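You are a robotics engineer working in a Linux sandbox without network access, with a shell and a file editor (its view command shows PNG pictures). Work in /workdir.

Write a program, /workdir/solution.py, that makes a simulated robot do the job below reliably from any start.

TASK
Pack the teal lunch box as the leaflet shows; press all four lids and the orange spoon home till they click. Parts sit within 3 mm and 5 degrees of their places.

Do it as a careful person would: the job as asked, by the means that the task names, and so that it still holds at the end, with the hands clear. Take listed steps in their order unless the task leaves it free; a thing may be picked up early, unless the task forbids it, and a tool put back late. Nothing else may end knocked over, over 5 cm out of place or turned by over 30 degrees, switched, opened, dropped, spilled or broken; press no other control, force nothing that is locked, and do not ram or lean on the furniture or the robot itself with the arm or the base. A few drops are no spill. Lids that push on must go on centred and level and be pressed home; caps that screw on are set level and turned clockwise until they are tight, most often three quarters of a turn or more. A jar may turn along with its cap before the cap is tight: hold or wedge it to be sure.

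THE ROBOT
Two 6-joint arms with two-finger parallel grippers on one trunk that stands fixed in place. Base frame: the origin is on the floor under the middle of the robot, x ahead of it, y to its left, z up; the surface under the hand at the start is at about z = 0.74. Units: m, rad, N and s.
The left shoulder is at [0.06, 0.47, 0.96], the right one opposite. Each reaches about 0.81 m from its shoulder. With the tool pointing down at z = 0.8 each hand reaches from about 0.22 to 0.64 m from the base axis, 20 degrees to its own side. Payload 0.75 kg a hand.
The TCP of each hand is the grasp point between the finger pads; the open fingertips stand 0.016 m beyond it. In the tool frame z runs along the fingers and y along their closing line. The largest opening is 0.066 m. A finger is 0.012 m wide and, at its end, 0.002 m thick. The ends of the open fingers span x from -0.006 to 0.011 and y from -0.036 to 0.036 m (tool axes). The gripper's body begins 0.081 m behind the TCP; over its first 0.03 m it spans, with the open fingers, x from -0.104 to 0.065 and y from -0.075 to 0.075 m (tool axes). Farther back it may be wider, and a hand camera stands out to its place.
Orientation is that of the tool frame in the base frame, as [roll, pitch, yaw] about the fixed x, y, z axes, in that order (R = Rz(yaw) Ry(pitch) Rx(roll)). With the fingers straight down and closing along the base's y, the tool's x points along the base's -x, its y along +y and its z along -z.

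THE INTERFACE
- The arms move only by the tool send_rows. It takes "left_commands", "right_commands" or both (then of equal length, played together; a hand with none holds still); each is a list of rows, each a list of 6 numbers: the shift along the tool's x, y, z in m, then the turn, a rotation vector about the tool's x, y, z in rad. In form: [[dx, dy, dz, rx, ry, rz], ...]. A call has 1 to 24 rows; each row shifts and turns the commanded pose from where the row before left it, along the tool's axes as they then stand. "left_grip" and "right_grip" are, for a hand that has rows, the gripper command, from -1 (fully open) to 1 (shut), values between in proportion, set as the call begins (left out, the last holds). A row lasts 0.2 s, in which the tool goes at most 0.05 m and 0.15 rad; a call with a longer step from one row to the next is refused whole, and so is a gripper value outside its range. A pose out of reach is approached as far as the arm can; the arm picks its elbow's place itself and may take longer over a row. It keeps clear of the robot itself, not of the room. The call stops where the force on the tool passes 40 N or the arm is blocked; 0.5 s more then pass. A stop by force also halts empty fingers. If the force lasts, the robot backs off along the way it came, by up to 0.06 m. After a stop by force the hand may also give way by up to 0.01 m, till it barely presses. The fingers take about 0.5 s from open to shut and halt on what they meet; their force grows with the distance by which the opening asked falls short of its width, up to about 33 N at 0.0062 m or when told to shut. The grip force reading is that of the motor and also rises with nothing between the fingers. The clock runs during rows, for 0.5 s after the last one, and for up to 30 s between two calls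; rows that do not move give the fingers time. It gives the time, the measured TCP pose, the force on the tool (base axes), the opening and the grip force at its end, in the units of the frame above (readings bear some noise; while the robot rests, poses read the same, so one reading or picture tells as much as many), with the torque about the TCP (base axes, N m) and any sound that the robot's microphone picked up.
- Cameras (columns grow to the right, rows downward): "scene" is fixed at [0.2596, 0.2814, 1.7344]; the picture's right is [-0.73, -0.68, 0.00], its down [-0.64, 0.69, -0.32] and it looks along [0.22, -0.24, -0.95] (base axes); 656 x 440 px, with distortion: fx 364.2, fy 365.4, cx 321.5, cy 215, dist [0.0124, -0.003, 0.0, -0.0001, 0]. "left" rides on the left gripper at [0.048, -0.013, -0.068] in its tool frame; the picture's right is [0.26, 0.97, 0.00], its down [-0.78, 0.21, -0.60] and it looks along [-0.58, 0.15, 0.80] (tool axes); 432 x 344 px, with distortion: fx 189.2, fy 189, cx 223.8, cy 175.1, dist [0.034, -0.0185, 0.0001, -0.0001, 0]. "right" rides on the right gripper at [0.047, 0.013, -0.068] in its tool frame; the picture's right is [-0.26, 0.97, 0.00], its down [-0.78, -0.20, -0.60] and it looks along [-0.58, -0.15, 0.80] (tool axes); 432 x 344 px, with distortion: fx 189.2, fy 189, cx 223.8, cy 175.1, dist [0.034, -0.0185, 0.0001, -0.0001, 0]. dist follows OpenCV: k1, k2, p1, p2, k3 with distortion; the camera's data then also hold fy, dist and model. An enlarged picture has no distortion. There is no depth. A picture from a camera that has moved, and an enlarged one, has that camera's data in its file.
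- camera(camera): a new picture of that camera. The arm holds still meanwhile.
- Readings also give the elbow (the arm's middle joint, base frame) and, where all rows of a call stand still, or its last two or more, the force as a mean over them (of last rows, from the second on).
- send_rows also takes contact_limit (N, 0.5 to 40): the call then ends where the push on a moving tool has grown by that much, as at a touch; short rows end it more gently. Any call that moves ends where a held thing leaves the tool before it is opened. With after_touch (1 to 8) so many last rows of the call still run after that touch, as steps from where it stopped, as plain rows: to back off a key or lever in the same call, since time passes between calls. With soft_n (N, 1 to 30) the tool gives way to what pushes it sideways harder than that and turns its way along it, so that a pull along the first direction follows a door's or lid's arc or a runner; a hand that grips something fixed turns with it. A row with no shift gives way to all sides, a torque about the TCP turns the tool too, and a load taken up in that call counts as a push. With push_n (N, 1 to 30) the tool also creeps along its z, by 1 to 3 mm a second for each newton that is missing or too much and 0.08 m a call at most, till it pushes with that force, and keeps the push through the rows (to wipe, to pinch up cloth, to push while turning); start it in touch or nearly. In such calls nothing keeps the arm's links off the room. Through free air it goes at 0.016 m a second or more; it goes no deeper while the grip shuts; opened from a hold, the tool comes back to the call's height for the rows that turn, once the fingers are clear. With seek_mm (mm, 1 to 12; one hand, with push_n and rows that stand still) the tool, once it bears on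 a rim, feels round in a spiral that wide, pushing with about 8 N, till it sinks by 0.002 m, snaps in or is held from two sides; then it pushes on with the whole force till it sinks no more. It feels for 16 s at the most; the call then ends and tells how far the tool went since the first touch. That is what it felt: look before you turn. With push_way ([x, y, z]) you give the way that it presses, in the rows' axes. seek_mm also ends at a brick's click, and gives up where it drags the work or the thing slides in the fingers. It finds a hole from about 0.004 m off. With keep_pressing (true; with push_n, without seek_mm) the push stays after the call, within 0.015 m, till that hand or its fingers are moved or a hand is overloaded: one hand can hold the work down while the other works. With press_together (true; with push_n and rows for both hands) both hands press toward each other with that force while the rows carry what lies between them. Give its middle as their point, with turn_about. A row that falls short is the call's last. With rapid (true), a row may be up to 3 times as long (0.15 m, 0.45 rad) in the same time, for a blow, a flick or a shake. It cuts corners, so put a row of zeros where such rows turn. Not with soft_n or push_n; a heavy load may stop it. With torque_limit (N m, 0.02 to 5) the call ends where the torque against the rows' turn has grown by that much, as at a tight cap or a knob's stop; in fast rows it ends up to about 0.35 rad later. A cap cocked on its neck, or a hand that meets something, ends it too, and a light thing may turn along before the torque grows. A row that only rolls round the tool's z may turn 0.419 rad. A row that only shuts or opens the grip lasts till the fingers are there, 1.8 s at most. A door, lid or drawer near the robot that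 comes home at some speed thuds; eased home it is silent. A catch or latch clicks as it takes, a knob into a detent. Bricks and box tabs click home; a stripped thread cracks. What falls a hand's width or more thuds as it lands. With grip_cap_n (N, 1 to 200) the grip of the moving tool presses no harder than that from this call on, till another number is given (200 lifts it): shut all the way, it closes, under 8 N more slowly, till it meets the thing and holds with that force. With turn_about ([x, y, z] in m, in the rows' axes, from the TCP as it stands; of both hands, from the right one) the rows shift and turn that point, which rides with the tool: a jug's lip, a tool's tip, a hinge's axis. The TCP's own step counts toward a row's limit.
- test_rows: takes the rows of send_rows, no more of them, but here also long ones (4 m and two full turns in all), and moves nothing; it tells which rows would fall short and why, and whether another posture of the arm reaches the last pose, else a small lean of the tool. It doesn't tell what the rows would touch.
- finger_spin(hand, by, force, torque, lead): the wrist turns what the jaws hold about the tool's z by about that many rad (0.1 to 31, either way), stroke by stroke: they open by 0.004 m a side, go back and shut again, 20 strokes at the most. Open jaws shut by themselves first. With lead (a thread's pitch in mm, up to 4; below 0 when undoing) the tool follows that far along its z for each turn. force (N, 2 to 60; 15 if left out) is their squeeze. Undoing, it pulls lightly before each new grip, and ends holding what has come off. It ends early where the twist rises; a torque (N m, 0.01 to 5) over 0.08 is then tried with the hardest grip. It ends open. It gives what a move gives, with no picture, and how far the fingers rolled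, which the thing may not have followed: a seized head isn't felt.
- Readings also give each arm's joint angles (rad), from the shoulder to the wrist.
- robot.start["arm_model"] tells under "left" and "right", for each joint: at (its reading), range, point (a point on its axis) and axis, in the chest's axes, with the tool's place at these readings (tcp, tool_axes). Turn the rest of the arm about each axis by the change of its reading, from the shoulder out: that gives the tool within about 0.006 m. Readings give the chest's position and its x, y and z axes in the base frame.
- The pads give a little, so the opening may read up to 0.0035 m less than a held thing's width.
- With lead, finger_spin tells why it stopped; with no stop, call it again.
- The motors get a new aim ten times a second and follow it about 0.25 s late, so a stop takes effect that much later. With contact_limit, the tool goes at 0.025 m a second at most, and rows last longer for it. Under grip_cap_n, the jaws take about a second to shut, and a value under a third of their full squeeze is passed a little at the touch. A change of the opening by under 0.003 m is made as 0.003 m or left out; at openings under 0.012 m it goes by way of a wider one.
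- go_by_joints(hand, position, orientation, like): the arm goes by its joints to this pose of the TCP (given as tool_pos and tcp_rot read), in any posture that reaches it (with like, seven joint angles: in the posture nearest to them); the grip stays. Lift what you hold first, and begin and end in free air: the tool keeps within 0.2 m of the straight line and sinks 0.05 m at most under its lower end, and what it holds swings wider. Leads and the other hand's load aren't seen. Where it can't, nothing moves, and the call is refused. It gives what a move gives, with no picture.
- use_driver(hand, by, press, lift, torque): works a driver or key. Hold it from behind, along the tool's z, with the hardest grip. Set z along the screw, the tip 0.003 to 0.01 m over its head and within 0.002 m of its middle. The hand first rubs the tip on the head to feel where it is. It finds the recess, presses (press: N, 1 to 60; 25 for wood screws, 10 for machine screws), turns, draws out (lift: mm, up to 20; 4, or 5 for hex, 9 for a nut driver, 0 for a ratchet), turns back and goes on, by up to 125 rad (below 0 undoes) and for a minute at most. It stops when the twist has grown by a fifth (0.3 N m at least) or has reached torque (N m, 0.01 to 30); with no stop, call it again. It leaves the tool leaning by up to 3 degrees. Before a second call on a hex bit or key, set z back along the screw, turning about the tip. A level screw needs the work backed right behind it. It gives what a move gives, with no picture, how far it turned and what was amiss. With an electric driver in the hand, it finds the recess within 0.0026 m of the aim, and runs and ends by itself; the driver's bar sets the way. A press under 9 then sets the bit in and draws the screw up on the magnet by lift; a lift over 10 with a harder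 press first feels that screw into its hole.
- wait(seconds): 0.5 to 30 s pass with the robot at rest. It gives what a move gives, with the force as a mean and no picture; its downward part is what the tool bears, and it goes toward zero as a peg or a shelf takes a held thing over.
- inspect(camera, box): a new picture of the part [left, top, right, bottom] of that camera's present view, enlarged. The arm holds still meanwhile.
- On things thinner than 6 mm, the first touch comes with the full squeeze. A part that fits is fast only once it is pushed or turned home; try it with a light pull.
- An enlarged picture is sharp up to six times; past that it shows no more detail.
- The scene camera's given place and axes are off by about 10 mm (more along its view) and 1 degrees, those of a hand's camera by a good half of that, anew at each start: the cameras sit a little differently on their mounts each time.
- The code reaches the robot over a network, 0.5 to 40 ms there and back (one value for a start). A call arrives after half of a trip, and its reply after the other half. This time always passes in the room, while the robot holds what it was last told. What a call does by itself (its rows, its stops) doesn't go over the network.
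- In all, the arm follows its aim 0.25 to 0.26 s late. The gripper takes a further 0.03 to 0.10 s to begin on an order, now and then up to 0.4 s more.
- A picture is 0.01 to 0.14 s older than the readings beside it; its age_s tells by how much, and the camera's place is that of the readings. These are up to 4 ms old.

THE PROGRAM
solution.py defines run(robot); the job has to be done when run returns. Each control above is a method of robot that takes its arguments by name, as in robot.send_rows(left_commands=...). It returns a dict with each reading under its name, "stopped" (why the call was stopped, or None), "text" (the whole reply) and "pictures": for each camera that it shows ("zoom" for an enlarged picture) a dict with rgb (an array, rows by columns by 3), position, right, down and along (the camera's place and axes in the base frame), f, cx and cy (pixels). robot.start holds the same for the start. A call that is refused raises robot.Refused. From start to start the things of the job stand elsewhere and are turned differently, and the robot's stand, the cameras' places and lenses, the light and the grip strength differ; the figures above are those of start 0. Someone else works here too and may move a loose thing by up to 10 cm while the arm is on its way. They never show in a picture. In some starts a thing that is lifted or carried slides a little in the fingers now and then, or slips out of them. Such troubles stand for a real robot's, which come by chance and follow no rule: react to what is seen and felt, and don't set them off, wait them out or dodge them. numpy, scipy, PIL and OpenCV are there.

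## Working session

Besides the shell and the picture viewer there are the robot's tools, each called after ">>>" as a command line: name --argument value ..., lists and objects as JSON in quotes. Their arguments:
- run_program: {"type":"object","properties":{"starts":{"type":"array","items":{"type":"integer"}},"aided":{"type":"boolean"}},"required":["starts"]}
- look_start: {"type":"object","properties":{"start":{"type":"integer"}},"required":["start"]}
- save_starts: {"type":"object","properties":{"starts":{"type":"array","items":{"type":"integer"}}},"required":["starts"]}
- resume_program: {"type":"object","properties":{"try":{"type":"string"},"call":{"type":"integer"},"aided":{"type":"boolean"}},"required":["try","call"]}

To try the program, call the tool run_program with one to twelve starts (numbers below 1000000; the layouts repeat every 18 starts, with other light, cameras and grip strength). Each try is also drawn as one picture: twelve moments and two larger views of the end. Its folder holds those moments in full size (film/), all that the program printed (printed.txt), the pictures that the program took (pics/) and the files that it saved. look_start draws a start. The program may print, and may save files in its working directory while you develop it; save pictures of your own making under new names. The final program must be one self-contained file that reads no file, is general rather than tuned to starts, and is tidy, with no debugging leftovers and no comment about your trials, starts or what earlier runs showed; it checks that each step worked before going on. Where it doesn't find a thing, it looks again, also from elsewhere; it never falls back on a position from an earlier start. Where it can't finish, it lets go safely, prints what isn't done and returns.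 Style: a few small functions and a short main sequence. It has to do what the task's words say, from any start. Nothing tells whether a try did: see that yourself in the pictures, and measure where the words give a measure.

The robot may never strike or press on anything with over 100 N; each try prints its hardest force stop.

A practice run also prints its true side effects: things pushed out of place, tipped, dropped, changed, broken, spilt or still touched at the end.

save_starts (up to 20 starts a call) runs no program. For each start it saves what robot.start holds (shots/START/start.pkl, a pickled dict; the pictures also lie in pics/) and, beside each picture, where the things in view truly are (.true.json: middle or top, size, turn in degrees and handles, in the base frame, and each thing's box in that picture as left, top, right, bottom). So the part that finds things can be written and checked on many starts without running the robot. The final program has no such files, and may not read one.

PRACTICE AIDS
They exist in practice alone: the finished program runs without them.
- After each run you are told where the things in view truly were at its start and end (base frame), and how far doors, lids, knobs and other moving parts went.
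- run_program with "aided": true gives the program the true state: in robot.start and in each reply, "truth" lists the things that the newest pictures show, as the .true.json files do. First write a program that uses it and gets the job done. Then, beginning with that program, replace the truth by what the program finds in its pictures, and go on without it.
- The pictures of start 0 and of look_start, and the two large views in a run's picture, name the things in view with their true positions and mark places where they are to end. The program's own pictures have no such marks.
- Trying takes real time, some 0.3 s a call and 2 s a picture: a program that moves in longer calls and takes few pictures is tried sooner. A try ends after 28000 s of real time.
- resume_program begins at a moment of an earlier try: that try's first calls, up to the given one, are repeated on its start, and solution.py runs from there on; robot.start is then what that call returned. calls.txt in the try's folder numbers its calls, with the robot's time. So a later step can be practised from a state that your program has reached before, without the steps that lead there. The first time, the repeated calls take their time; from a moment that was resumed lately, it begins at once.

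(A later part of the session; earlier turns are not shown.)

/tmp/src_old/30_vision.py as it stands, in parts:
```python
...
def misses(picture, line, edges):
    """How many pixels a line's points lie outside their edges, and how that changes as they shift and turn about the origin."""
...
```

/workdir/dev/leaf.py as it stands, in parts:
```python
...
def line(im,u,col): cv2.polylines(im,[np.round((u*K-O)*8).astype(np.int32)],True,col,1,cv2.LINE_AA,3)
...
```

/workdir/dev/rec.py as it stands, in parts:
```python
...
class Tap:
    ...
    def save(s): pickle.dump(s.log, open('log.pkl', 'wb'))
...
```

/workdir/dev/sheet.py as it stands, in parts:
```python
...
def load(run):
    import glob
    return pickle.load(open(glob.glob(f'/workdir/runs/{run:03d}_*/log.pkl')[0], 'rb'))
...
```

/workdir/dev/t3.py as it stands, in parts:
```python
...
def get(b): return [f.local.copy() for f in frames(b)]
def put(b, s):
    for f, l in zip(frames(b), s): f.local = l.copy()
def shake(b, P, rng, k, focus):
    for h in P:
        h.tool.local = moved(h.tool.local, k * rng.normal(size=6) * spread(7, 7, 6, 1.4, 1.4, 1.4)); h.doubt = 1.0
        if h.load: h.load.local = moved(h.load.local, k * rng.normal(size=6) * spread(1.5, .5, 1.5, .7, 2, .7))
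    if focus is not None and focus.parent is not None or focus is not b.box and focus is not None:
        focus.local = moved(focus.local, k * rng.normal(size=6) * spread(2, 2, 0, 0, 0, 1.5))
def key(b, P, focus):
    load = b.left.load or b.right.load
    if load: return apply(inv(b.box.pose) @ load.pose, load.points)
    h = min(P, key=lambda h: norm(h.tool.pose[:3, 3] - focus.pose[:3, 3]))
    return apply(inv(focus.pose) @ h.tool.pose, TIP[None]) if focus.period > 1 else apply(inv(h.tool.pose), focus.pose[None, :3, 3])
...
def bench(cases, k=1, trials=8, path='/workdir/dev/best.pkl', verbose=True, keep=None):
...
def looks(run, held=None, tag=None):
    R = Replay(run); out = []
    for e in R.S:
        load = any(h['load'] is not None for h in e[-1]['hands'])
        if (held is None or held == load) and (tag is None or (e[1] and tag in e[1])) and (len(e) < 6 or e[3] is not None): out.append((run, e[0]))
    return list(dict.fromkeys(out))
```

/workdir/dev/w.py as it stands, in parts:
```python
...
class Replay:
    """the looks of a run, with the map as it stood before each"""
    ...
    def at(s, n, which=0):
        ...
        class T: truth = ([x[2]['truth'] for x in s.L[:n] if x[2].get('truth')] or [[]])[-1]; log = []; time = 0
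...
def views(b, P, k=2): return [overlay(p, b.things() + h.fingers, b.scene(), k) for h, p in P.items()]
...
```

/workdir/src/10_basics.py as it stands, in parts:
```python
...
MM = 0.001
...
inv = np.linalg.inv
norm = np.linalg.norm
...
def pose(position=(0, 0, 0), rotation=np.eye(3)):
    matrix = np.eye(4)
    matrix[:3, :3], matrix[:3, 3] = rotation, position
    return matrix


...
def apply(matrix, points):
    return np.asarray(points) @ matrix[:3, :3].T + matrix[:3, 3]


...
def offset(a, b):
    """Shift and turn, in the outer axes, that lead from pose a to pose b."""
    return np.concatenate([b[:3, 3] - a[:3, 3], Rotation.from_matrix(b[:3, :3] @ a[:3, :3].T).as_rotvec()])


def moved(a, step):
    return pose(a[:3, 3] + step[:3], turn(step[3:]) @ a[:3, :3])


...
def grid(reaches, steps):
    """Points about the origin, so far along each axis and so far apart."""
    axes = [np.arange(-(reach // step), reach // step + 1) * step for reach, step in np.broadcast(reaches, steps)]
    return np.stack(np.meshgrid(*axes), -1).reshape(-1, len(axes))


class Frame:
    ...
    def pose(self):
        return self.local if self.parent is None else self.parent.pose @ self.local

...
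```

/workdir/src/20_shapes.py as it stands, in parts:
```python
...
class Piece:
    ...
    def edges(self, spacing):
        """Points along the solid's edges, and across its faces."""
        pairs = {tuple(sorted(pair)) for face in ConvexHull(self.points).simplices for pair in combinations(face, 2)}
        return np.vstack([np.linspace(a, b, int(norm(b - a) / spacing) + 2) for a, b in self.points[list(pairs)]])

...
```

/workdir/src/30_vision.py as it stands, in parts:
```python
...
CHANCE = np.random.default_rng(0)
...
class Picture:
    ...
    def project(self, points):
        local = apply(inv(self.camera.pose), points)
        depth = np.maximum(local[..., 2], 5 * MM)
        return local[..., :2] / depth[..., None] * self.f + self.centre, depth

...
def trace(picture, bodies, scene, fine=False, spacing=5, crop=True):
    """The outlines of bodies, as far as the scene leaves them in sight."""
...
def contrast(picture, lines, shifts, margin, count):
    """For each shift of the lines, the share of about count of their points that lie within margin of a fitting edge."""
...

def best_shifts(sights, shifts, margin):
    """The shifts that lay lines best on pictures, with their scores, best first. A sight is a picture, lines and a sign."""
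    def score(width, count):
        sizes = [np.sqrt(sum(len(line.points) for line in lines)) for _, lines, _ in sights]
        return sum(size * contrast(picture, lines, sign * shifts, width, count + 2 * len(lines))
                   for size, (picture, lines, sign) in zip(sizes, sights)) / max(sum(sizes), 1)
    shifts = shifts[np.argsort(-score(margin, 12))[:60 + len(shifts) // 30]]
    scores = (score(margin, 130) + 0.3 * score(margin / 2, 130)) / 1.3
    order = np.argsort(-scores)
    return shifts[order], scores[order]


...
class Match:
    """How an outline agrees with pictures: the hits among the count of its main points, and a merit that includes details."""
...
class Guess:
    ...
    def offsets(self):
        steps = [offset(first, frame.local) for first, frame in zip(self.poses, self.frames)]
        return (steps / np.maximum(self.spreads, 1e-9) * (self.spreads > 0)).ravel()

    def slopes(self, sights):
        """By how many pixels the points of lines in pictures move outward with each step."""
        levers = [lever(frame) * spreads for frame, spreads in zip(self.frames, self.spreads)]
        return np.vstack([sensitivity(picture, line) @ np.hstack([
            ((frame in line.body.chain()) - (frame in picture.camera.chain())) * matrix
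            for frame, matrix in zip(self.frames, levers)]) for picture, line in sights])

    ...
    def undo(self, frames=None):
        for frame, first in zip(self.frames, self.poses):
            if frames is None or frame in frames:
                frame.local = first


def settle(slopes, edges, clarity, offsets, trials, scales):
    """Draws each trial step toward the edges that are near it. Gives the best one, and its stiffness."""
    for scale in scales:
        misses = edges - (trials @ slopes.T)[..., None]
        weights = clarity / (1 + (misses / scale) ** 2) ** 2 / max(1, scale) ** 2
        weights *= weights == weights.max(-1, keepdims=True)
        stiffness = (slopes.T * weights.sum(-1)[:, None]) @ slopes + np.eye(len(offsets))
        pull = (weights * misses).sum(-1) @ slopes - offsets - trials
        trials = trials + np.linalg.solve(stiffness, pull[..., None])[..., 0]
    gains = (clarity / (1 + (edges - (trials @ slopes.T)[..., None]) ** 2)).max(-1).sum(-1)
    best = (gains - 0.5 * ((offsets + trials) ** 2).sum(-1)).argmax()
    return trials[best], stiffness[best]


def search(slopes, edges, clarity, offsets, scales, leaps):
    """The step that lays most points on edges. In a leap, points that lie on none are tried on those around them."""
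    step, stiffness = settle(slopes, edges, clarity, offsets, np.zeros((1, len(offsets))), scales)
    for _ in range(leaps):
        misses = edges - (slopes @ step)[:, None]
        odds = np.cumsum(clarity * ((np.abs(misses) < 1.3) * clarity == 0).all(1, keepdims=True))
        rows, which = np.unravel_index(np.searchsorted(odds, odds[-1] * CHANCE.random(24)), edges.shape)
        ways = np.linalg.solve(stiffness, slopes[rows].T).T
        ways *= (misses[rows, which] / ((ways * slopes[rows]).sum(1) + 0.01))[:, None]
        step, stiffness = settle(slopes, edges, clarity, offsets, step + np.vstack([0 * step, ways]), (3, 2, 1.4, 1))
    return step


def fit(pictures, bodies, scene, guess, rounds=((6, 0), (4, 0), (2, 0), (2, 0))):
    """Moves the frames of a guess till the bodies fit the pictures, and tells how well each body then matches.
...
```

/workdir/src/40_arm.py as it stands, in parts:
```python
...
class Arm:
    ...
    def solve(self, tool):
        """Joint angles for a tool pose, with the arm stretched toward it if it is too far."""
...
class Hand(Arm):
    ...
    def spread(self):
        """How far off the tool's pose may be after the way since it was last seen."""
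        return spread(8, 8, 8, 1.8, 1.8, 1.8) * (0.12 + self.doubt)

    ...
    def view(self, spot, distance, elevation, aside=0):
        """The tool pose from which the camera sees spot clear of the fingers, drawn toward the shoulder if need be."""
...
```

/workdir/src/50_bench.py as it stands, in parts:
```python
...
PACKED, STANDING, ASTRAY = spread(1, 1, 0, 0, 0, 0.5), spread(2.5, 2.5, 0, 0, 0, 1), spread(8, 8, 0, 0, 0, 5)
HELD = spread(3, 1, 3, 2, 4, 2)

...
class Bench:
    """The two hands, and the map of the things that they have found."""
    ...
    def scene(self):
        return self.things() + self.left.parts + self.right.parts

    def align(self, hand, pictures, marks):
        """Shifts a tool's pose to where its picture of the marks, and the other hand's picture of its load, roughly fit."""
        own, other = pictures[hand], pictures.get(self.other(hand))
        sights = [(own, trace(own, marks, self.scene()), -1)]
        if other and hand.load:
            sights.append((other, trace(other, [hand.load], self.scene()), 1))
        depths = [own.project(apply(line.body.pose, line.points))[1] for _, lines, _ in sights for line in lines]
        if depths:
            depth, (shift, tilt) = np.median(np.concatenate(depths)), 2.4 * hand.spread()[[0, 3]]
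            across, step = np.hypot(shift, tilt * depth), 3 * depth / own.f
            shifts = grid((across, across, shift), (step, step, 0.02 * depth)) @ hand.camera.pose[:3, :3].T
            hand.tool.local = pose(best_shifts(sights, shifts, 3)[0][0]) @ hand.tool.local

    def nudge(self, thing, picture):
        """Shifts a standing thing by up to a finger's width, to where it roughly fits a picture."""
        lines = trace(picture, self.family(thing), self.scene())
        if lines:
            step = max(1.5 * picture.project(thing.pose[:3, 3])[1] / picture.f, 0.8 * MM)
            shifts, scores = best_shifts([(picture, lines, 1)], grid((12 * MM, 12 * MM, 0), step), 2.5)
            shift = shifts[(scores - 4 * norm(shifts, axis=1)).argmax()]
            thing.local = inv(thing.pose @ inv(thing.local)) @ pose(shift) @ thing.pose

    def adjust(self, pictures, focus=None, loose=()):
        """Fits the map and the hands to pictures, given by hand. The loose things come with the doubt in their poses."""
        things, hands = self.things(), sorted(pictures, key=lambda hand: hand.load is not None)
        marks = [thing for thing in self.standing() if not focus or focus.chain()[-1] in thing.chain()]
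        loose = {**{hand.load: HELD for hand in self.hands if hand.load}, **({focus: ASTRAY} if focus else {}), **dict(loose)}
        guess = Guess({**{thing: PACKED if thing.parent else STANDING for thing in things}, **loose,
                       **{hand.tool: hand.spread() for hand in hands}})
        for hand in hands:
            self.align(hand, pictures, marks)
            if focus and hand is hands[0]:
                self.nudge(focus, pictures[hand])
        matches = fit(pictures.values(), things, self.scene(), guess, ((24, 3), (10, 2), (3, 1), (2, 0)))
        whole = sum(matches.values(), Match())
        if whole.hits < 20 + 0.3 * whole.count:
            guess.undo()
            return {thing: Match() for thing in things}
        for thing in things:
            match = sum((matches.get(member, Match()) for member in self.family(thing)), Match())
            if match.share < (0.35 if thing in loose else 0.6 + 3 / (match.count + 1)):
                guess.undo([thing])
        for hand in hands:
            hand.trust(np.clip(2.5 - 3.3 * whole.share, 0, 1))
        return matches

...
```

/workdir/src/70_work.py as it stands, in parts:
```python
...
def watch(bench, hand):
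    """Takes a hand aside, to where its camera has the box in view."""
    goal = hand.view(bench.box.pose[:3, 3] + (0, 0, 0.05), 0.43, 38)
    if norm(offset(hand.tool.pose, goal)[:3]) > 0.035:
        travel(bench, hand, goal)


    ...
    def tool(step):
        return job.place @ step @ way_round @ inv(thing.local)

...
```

View /workdir/pics/a.png

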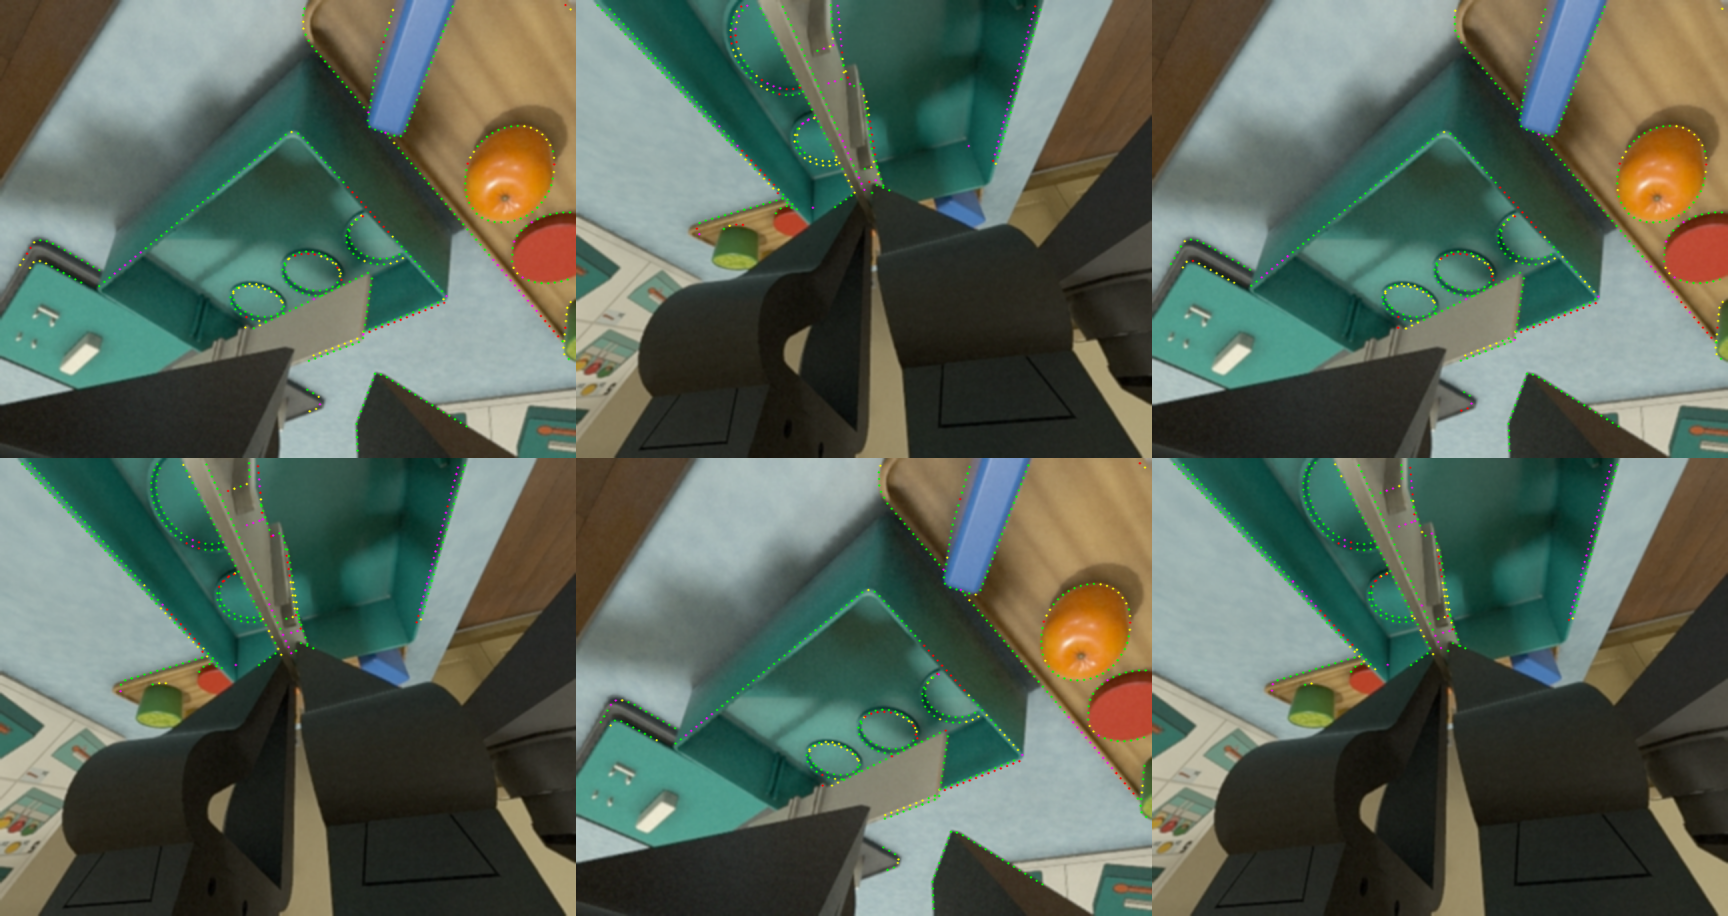

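```bash
cd /workdir; python3 - <<'EOF'
s=open('src/30_vision.py').read()
s=s.replace('''def best_shifts(sights, shifts, margin):
    """The shifts that lay lines best on pictures, with their scores, best first. A sight is a picture, lines and a sign."""
    def score(width, count):
        sizes = [np.sqrt(sum(len(line.points) for line in lines)) for _, lines, _ in sights]
        return sum(size * contrast(picture, lines, sign * shifts, width, count + 2 * len(lines))
                   for size, (picture, lines, sign) in zip(sizes, sights)) / max(sum(sizes), 1)
''','''def best_shifts(sights, shifts, margin, usual=np.inf):
    """The shifts that lay lines best on pictures, with their scores, best first. A sight is a picture, lines and a sign."""
    def score(width, count):
        sizes = [np.sqrt(sum(len(line.points) for line in lines)) for _, lines, _ in sights]
        return sum(size * contrast(picture, lines, sign * shifts, width, count + 2 * len(lines))
                   for size, (picture, lines, sign) in zip(sizes, sights)) / max(sum(sizes), 1) - 0.03 * (norm(shifts, axis=1) / usual) ** 2
''')
s=s.replace('''        odds = np.cumsum(clarity * ((np.abs(misses) < 1.3) * clarity == 0).all(1, keepdims=True))
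        rows, which = np.unravel_index(np.searchsorted(odds, odds[-1] * CHANCE.random(24)), edges.shape)
        ways = np.linalg.solve(stiffness, slopes[rows].T).T
        ways *= (misses[rows, which] / ((ways * slopes[rows]).sum(1) + 0.01))[:, None]
''','''        ways = np.linalg.solve(stiffness, slopes.T).T
        play = (ways * slopes).sum(1, keepdims=True) + 0.001
        odds = np.cumsum(clarity * np.sqrt(play.clip(max=4)) * ((np.abs(misses) < 1.3) * clarity == 0).all(1, keepdims=True))
        rows, which = np.unravel_index(np.searchsorted(odds, odds[-1] * CHANCE.random(24)), edges.shape)
        ways = ways[rows] / play[rows] * misses[rows, which, None]
''')
open('src/30_vision.py','w').write(s)
s=open('src/50_bench.py').read()
s=s.replace("best_shifts(sights, shifts, 3)[0][0]","best_shifts(sights, shifts, 3, across / 2.4)[0][0]")
s=s.replace('''            shifts, scores = best_shifts([(picture, lines, 1)], grid((12 * MM, 12 * MM, 0), step), 2.5)
            shift = shifts[(scores - 4 * norm(shifts, axis=1)).argmax()]
''','''            shift = best_shifts([(picture, lines, 1)], grid((12 * MM, 12 * MM, 0), step), 2.5, 7 * MM)[0][0]
''')
open('src/50_bench.py','w').write(s)
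s=open('src/70_work.py').read()
s=s.replace("hand.view(bench.box.pose[:3, 3] + (0, 0, 0.05), 0.43, 38)","hand.view(bench.box.pose[:3, 3] + (0, 0, 0.12), 0.39, 29)")
open('src/70_work.py','w').write(s)
EOF
rm dev/best.pkl; ./p <<'EOF'
from t3 import *
cases=[c for r in ('012_start3','012_start7','012_start15') for c in looks(r,True)[:3]]
bench(cases, keep=6, trials=12)
EOF
```

```text
012_start3 52 tealunbox [0.1 1.1 0.3 0.4 0.6 0.4 0.9 0.4 0.9 0.2 0.1 0.9] [0.85 0.82 0.84 0.82 0.82 0.83 0.79 0.82 0.82 0.83 0.84 0.82] map-true [-0.83 -1.8   1.04]
012_start3 58 tealunbox [4.5 2.6 2.5 0.5 0.2 0.3 0.2 2.8 0.5 0.1 1.7 0.1] [0.75 0.75 0.76 0.77 0.76 0.76 0.76 0.77 0.76 0.76 0.78 0.77] map-true [ 0.42 -0.43  0.21]
012_start3 64 tealunbox [1.  1.  0.9 0.7 1.  0.9 0.9 0.9 1.  0.8 0.8 1. ] [0.68 0.68 0.68 0.68 0.68 0.68 0.68 0.68 0.68 0.68 0.67 0.68] map-true [ 1.4   0.68 -0.86]
012_start7 48 tealunbox [ 0.1  0.1 11.  18.6  3.2  0.   0.2  0.2  0.1  0.1  0.1  3. ] [0.7  0.7  0.5  0.54 0.72 0.7  0.7  0.7  0.7  0.71 0.69 0.7 ] map-true [-0.37 -0.7   0.19]
012_start7 54 tealunbox [0.2 0.1 0.3 0.  5.3 2.1 0.2 0.2 0.1 0.2 0.1 0.2] [0.75 0.75 0.76 0.74 0.74 0.79 0.76 0.75 0.74 0.74 0.74 0.74] map-true [-0.79  0.31  0.88]
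012_start7 60 tealunbox [ 0.1  0.2  0.3  0.2  0.  14.6  0.2 16.7  0.   0.2  0.   0.2] [0.76 0.76 0.77 0.76 0.76 0.56 0.77 0.55 0.76 0.75 0.76 0.75] map-true [-1.36  0.39  0.4 ]
012_start15 47 tealunbox [ 0.2 18.3  0.3  0.4  0.2  0.4  6.   0.4  0.4  0.1  0.1  0.3] [0.88 0.69 0.88 0.88 0.88 0.88 0.86 0.88 0.88 0.88 0.88 0.88] map-true [-0.06 -0.54  0.31]
012_start15 53 tealunbox [0.4 0.4 0.1 0.1 0.1 0.6 0.1 0.5 0.1 0.1 0.1 4.5] [0.91 0.87 0.9  0.91 0.9  0.91 0.9  0.91 0.89 0.89 0.9  0.78] map-true [-0.2  -1.01  0.85]
012_start15 59 tealunbox [0.5 0.1 0.1 0.1 0.1 0.5 0.8 0.1 0.1 0.5 8.9 0.2] [0.82 0.8  0.81 0.84 0.81 0.83 0.76 0.83 0.76 0.84 0.64 0.8 ] map-true [ 0.53 -1.38  1.06]
>1.5: 0.157  >3: 0.111  >6: 0.065 median 0.28 cpu/each 0.44
```

View /workdir/pics/a.png

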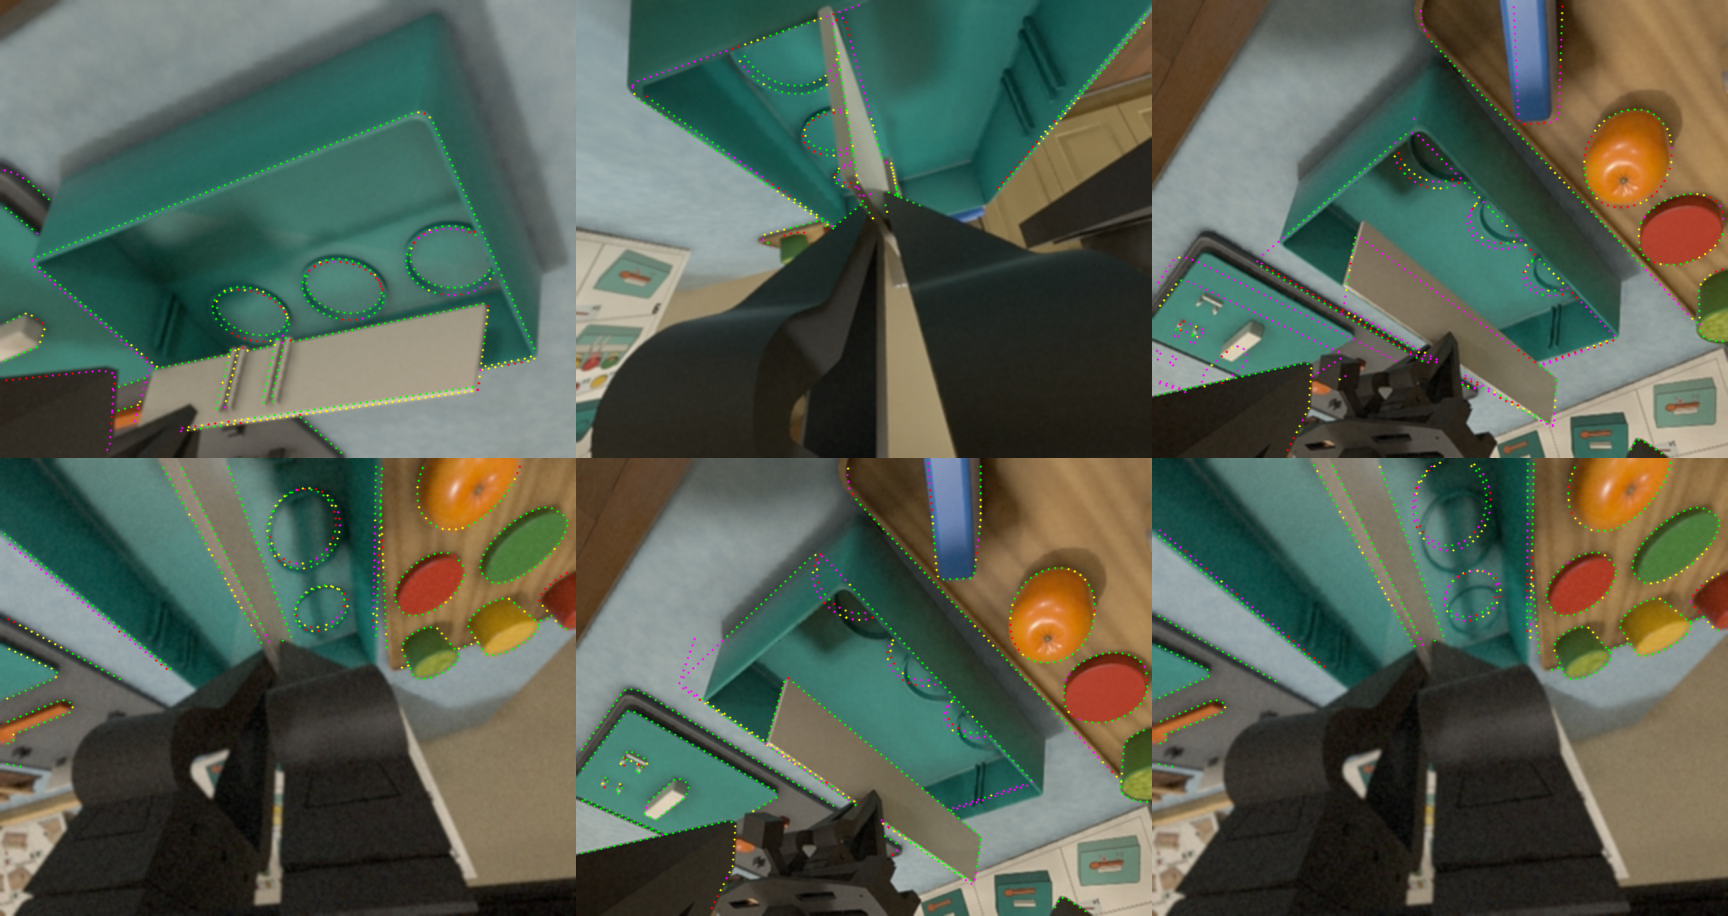

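```bash
cd /workdir; ./p <<'EOF'
from t3 import *
B=pickle.load(open('dev/best.pkl','rb'))
rng=np.random.default_rng(5)
def pxerr(b,P,ref):
    out=[]
    for h,p in P.items():
        for t in (b.box,b.right.load):
            pts=ref[h,t][0]
            if len(pts)==0: out.append(0); continue
            out.append(np.sqrt((norm(p.project(apply(t.pose,pts))[0]-ref[h,t][1],axis=1)**2).mean()))
    return np.round(out)
for run,n in (('012_start7',48),('012_start15',47)):
    b,jobs,P,f,loose=Replay(run).at(n); put(b,B[run,n]); k0=key(b,P,b.box)
    ref={}
    for h,p in P.items():
        for t in (b.box,b.right.load):
            pts=np.vstack([l.points for l in trace(p,[t],b.scene())]); ref[h,t]=(pts,p.project(apply(t.pose,pts))[0])
    al,nu=Bench.align,Bench.nudge
    for i in range(24):
        put(b,B[run,n]); shake(b,P,rng,1,b.box); log=[pxerr(b,P,ref)]
        def al2(s,*a): al(s,*a); log.append(pxerr(b,P,ref))
        def nu2(s,*a): nu(s,*a); log.append(pxerr(b,P,ref))
        Bench.align,Bench.nudge=al2,nu2
        M=b.adjust(P,b.box); e=norm(key(b,P,b.box)-k0,axis=1).max()/MM
        Bench.align,Bench.nudge=al,nu
        if e>2: print(run,*log,pxerr(b,P,ref),round(e,1),round(sum(M.values(),Match()).merit))
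        elif i<4: print('   ok',*log,round(sum(M.values(),Match()).merit))
EOF
```

```text
   ok [16. 15. 11.  5.] [ 2.  9. 11.  5.] [ 2.  9. 11.  5.] [2. 3. 7. 5.] 1038
   ok [11. 16. 15.  3.] [ 2. 14. 15.  3.] [ 2. 14. 15.  3.] [2. 4. 2. 3.] 1040
012_start7 [19. 18. 28.  9.] [ 4. 19. 28.  9.] [ 4. 19. 28.  9.] [ 4.  9. 14.  9.] [0. 2. 0. 8.] 2.8 1024
012_start7 [14. 18. 10.  2.] [ 5.  9. 10.  2.] [ 5.  9. 10.  2.] [5. 4. 4. 2.] [0. 2. 0. 8.] 2.9 1038
012_start7 [14. 15.  5.  3.] [9. 9. 5. 3.] [9. 9. 7. 3.] [ 9.  4. 12.  3.] [0. 2. 0. 8.] 2.7 1033
012_start7 [ 8. 13. 15.  3.] [ 5.  6. 15.  3.] [ 2.  6. 11.  3.] [2. 3. 7. 3.] [0. 2. 0. 8.] 3.3 1034
012_start7 [22. 31. 33.  9.] [16. 13. 33.  9.] [18. 13. 37.  9.] [18. 10. 53.  9.] [20.  2. 39.  7.] 20.2 849
012_start7 [10. 13. 18. 18.] [10.  4. 18. 18.] [11.  4. 19. 18.] [11.  2. 25. 18.] [0. 2. 0. 9.] 3.4 1034
   ok [18. 17. 21.  3.] [ 3.  7. 21.  3.] [ 3.  7. 21.  3.] [3. 6. 6. 3.] 946
   ok [16.  7. 11.  9.] [ 4.  6. 11.  9.] [ 2.  6. 12.  9.] [2. 2. 6. 9.] 946
   ok [23. 17. 12.  5.] [ 7. 10. 12.  5.] [ 6. 10. 15.  5.] [6. 3. 7. 5.] 942
012_start15 [29. 22. 31. 12.] [ 8. 20. 31. 12.] [ 9. 20. 29. 12.] [ 9.  6.  3. 12.] [ 0.  2.  0. 14.] 9.6 880
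012_start15 [14. 15. 41.  5.] [ 7. 11. 41.  5.] [ 8. 11. 42.  5.] [ 8.  9. 33.  5.] [ 0. 12. 24.  0.] 13.4 654
012_start15 [13. 15. 16.  6.] [12.  7. 16.  6.] [10.  7. 13.  6.] [10.  3. 19.  6.] [0. 3. 8. 1.] 5.1 844
012_start15 [17. 16.  8.  8.] [6. 3. 8. 8.] [6. 3. 8. 8.] [6. 4. 7. 8.] [0. 2. 0. 8.] 2.7 914
```

```bash
cd /workdir; python3 - <<'EOF'
s=open('src/30_vision.py').read()
s=s.replace('''def settle(slopes''','''def surprise(offsets):
    """How many points on edges it takes to make such offsets believable. Large ones do happen, as when a thing slips."""
    return 12 * np.log1p(offsets ** 2 / 4).sum(-1)


def settle(slopes''')
s=s.replace('''        stiffness = (slopes.T * weights.sum(-1)[:, None]) @ slopes + np.eye(len(offsets))
        pull = (weights * misses).sum(-1) @ slopes - offsets - trials
''','''        springs = 3 / (1 + (offsets + trials) ** 2 / 4)
        stiffness = (slopes.T * weights.sum(-1)[:, None]) @ slopes + springs[:, None] * np.eye(len(offsets))
        pull = (weights * misses).sum(-1) @ slopes - springs * (offsets + trials)
''')
s=s.replace("best = (gains - 0.5 * ((offsets + trials) ** 2).sum(-1)).argmax()","best = (gains - surprise(offsets + trials)).argmax()")
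open('src/30_vision.py','w').write(s)

s=open('src/50_bench.py').read()
a=s.index("        for hand in hands:\n            self.align"); b=s.index("        if whole.hits < 20")
s=s[:a]+'''        results = []
        for twist in (0, 1.3, -1.3):
            guess.undo()
            for hand in hands:
                hand.tool.local = moved(hand.tool.local, twist * hand.spread() * np.r_[0, 0, 0, hand.tool.pose[:3, 2]])
                self.align(hand, pictures, marks)
                if focus and hand is hands[0] and twist >= 0:
                    self.nudge(focus, pictures[hand])
            matches = fit(pictures.values(), things, self.scene(), guess, ((24, 3), (10, 2), (3, 1), (2, 0)))
            whole = sum(matches.values(), Match())
            results.append((whole.merit - 1.5 * surprise(guess.offsets()), whole, matches, [frame.local for frame in guess.frames]))
            if whole.share > 0.8:
                break
        _, whole, matches, poses = max(results, key=lambda result: result[0])
        for frame, frame.local in zip(guess.frames, poses):
            pass
'''+s[b:]
s=s.replace('HELD = spread(3, 1, 3, 2, 4, 2)','HELD = spread(1.5, 0.7, 1.5, 1, 1.5, 1)')
open('src/50_bench.py','w').write(s)
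EOF
rm dev/best.pkl; ./p <<'EOF'
from t3 import *
cases=[c for r in ('012_start3','012_start7','012_start15') for c in looks(r,True)[:3]]
bench(cases, keep=6, trials=12)
EOF
```

```text
012_start3 52 tealunbox [0.8 1.2 3.2 2.9 0.4 0.3 1.1 1.3 0.7 3.3 0.7 0.5] [0.8  0.83 0.78 0.79 0.82 0.8  0.8  0.81 0.82 0.8  0.79 0.81] map-true [-1.09 -2.28  1.34]
012_start3 58 tealunbox [4.2 0.6 0.4 1.  1.4 5.8 0.9 0.4 1.8 0.2 0.4 0.4] [0.78 0.76 0.76 0.79 0.75 0.7  0.75 0.74 0.76 0.75 0.76 0.75] map-true [ 0.19 -0.77  0.67]
012_start3 64 tealunbox [0.9 2.1 1.7 2.8 4.3 1.6 1.2 3.4 0.8 1.6 2.1 0.6] [0.66 0.67 0.68 0.67 0.67 0.68 0.66 0.68 0.66 0.67 0.66 0.67] map-true [ 0.5  -1.3   1.53]
012_start7 48 tealunbox [ 2.6  0.4  0.4 15.8  0.7  2.3  1.8  0.5  0.4  0.6  3.5  0.5] [0.72 0.69 0.7  0.55 0.72 0.72 0.68 0.72 0.71 0.72 0.7  0.7 ] map-true [-1.3   0.53  0.69]
012_start7 54 tealunbox [1.1 0.6 0.7 0.5 0.7 0.8 0.4 0.5 0.4 0.9 0.3 1. ] [0.76 0.76 0.76 0.74 0.75 0.76 0.75 0.76 0.74 0.74 0.74 0.75] map-true [-0.79  0.33  0.81]
012_start7 60 tealunbox [ 0.4  0.6  0.6  0.6  0.4 15.   0.8  0.2  1.9  0.3  0.2  0.2] [0.76 0.77 0.77 0.76 0.74 0.54 0.77 0.75 0.77 0.74 0.75 0.75] map-true [-1.29  0.34  0.28]
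012_start15 47 tealunbox [ 0.4 18.4  0.7  0.7  0.4  0.5  6.3  1.6  1.2  0.4  0.2  1. ] [0.88 0.65 0.89 0.88 0.88 0.88 0.87 0.89 0.87 0.88 0.88 0.88] map-true [-0.06 -0.55  0.37]
012_start15 53 tealunbox [0.7 1.2 0.5 8.9 0.2 1.6 0.7 1.4 0.6 0.3 0.3 1.4] [0.9  0.87 0.87 0.81 0.9  0.89 0.89 0.91 0.9  0.89 0.9  0.9 ] map-true [-0.17 -1.1   0.96]
012_start15 59 tealunbox [0.9 5.4 0.7 0.9 0.8 0.9 7.4 0.2 0.6 0.6 0.3 0.5] [0.82 0.78 0.85 0.87 0.86 0.85 0.75 0.83 0.83 0.83 0.85 0.8 ] map-true [ 0.53 -1.35  1.03]
>1.5: 0.259  >3: 0.130  >6: 0.056 median 0.73 cpu/each 0.57
```

```bash
cd /workdir; ./p <<'EOF'
from t3 import *
B=pickle.load(open('dev/best.pkl','rb'))
rng=np.random.default_rng(5); ims=[]
for run,n in (('012_start7',48),('012_start15',47)):
    b,jobs,P,f,loose=Replay(run).at(n); put(b,B[run,n]); k0=key(b,P,b.box); T={h:h.camera.pose for h in P}; box=b.box.pose
    def err(h):
        o=offset(inv(box)@T[h],inv(b.box.pose)@h.camera.pose); Rm=(inv(box)@T[h])[:3,:3]
        return np.round(np.r_[o[:3]@Rm,o[3:]@Rm]/U,1)
    for i in range(30):
        put(b,B[run,n]); shake(b,P,rng,1,b.box); log=[err(h) for h in P]; s0=get(b)
        M=b.adjust(P,b.box); e=norm(key(b,P,b.box)-k0,axis=1).max()/MM
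        if e>5:
            print(run,*log,'->',*[err(h) for h in P],round(e,1),round(sum(M.values(),Match()).merit))
            if len(ims)<8:
                s1=get(b); put(b,s0); b.left.doubt=1; v=views(b,P)[0]; b.align(b.left,P,[b.box]); ims+=[views(b,P)[0]]; put(b,s1); ims+=views(b,P)
save(ims,3)
EOF
```

```text
012_start15 [-14.4  -3.    9.1  -0.8  -0.6   2.3] [  1.3 -13.9 -21.   -0.3  -0.6   0.7] -> [ 0.   0.4 -0.5  0.  -0.   0. ] [ -3.5  -9.5 -11.8   0.   -0.1  -0. ] 15.7 644
012_start15 [ -5.3 -12.9  -6.9  -3.7   0.6   0.8] [-5.9 -1.4 -5.5 -0.5 -1.  -1. ] -> [ 0.5  1.1 -0.7  0.1 -0.1  0.1] [-1.  -2.6 -2.9 -0.1  0.3 -0.3] 5.0 844
```

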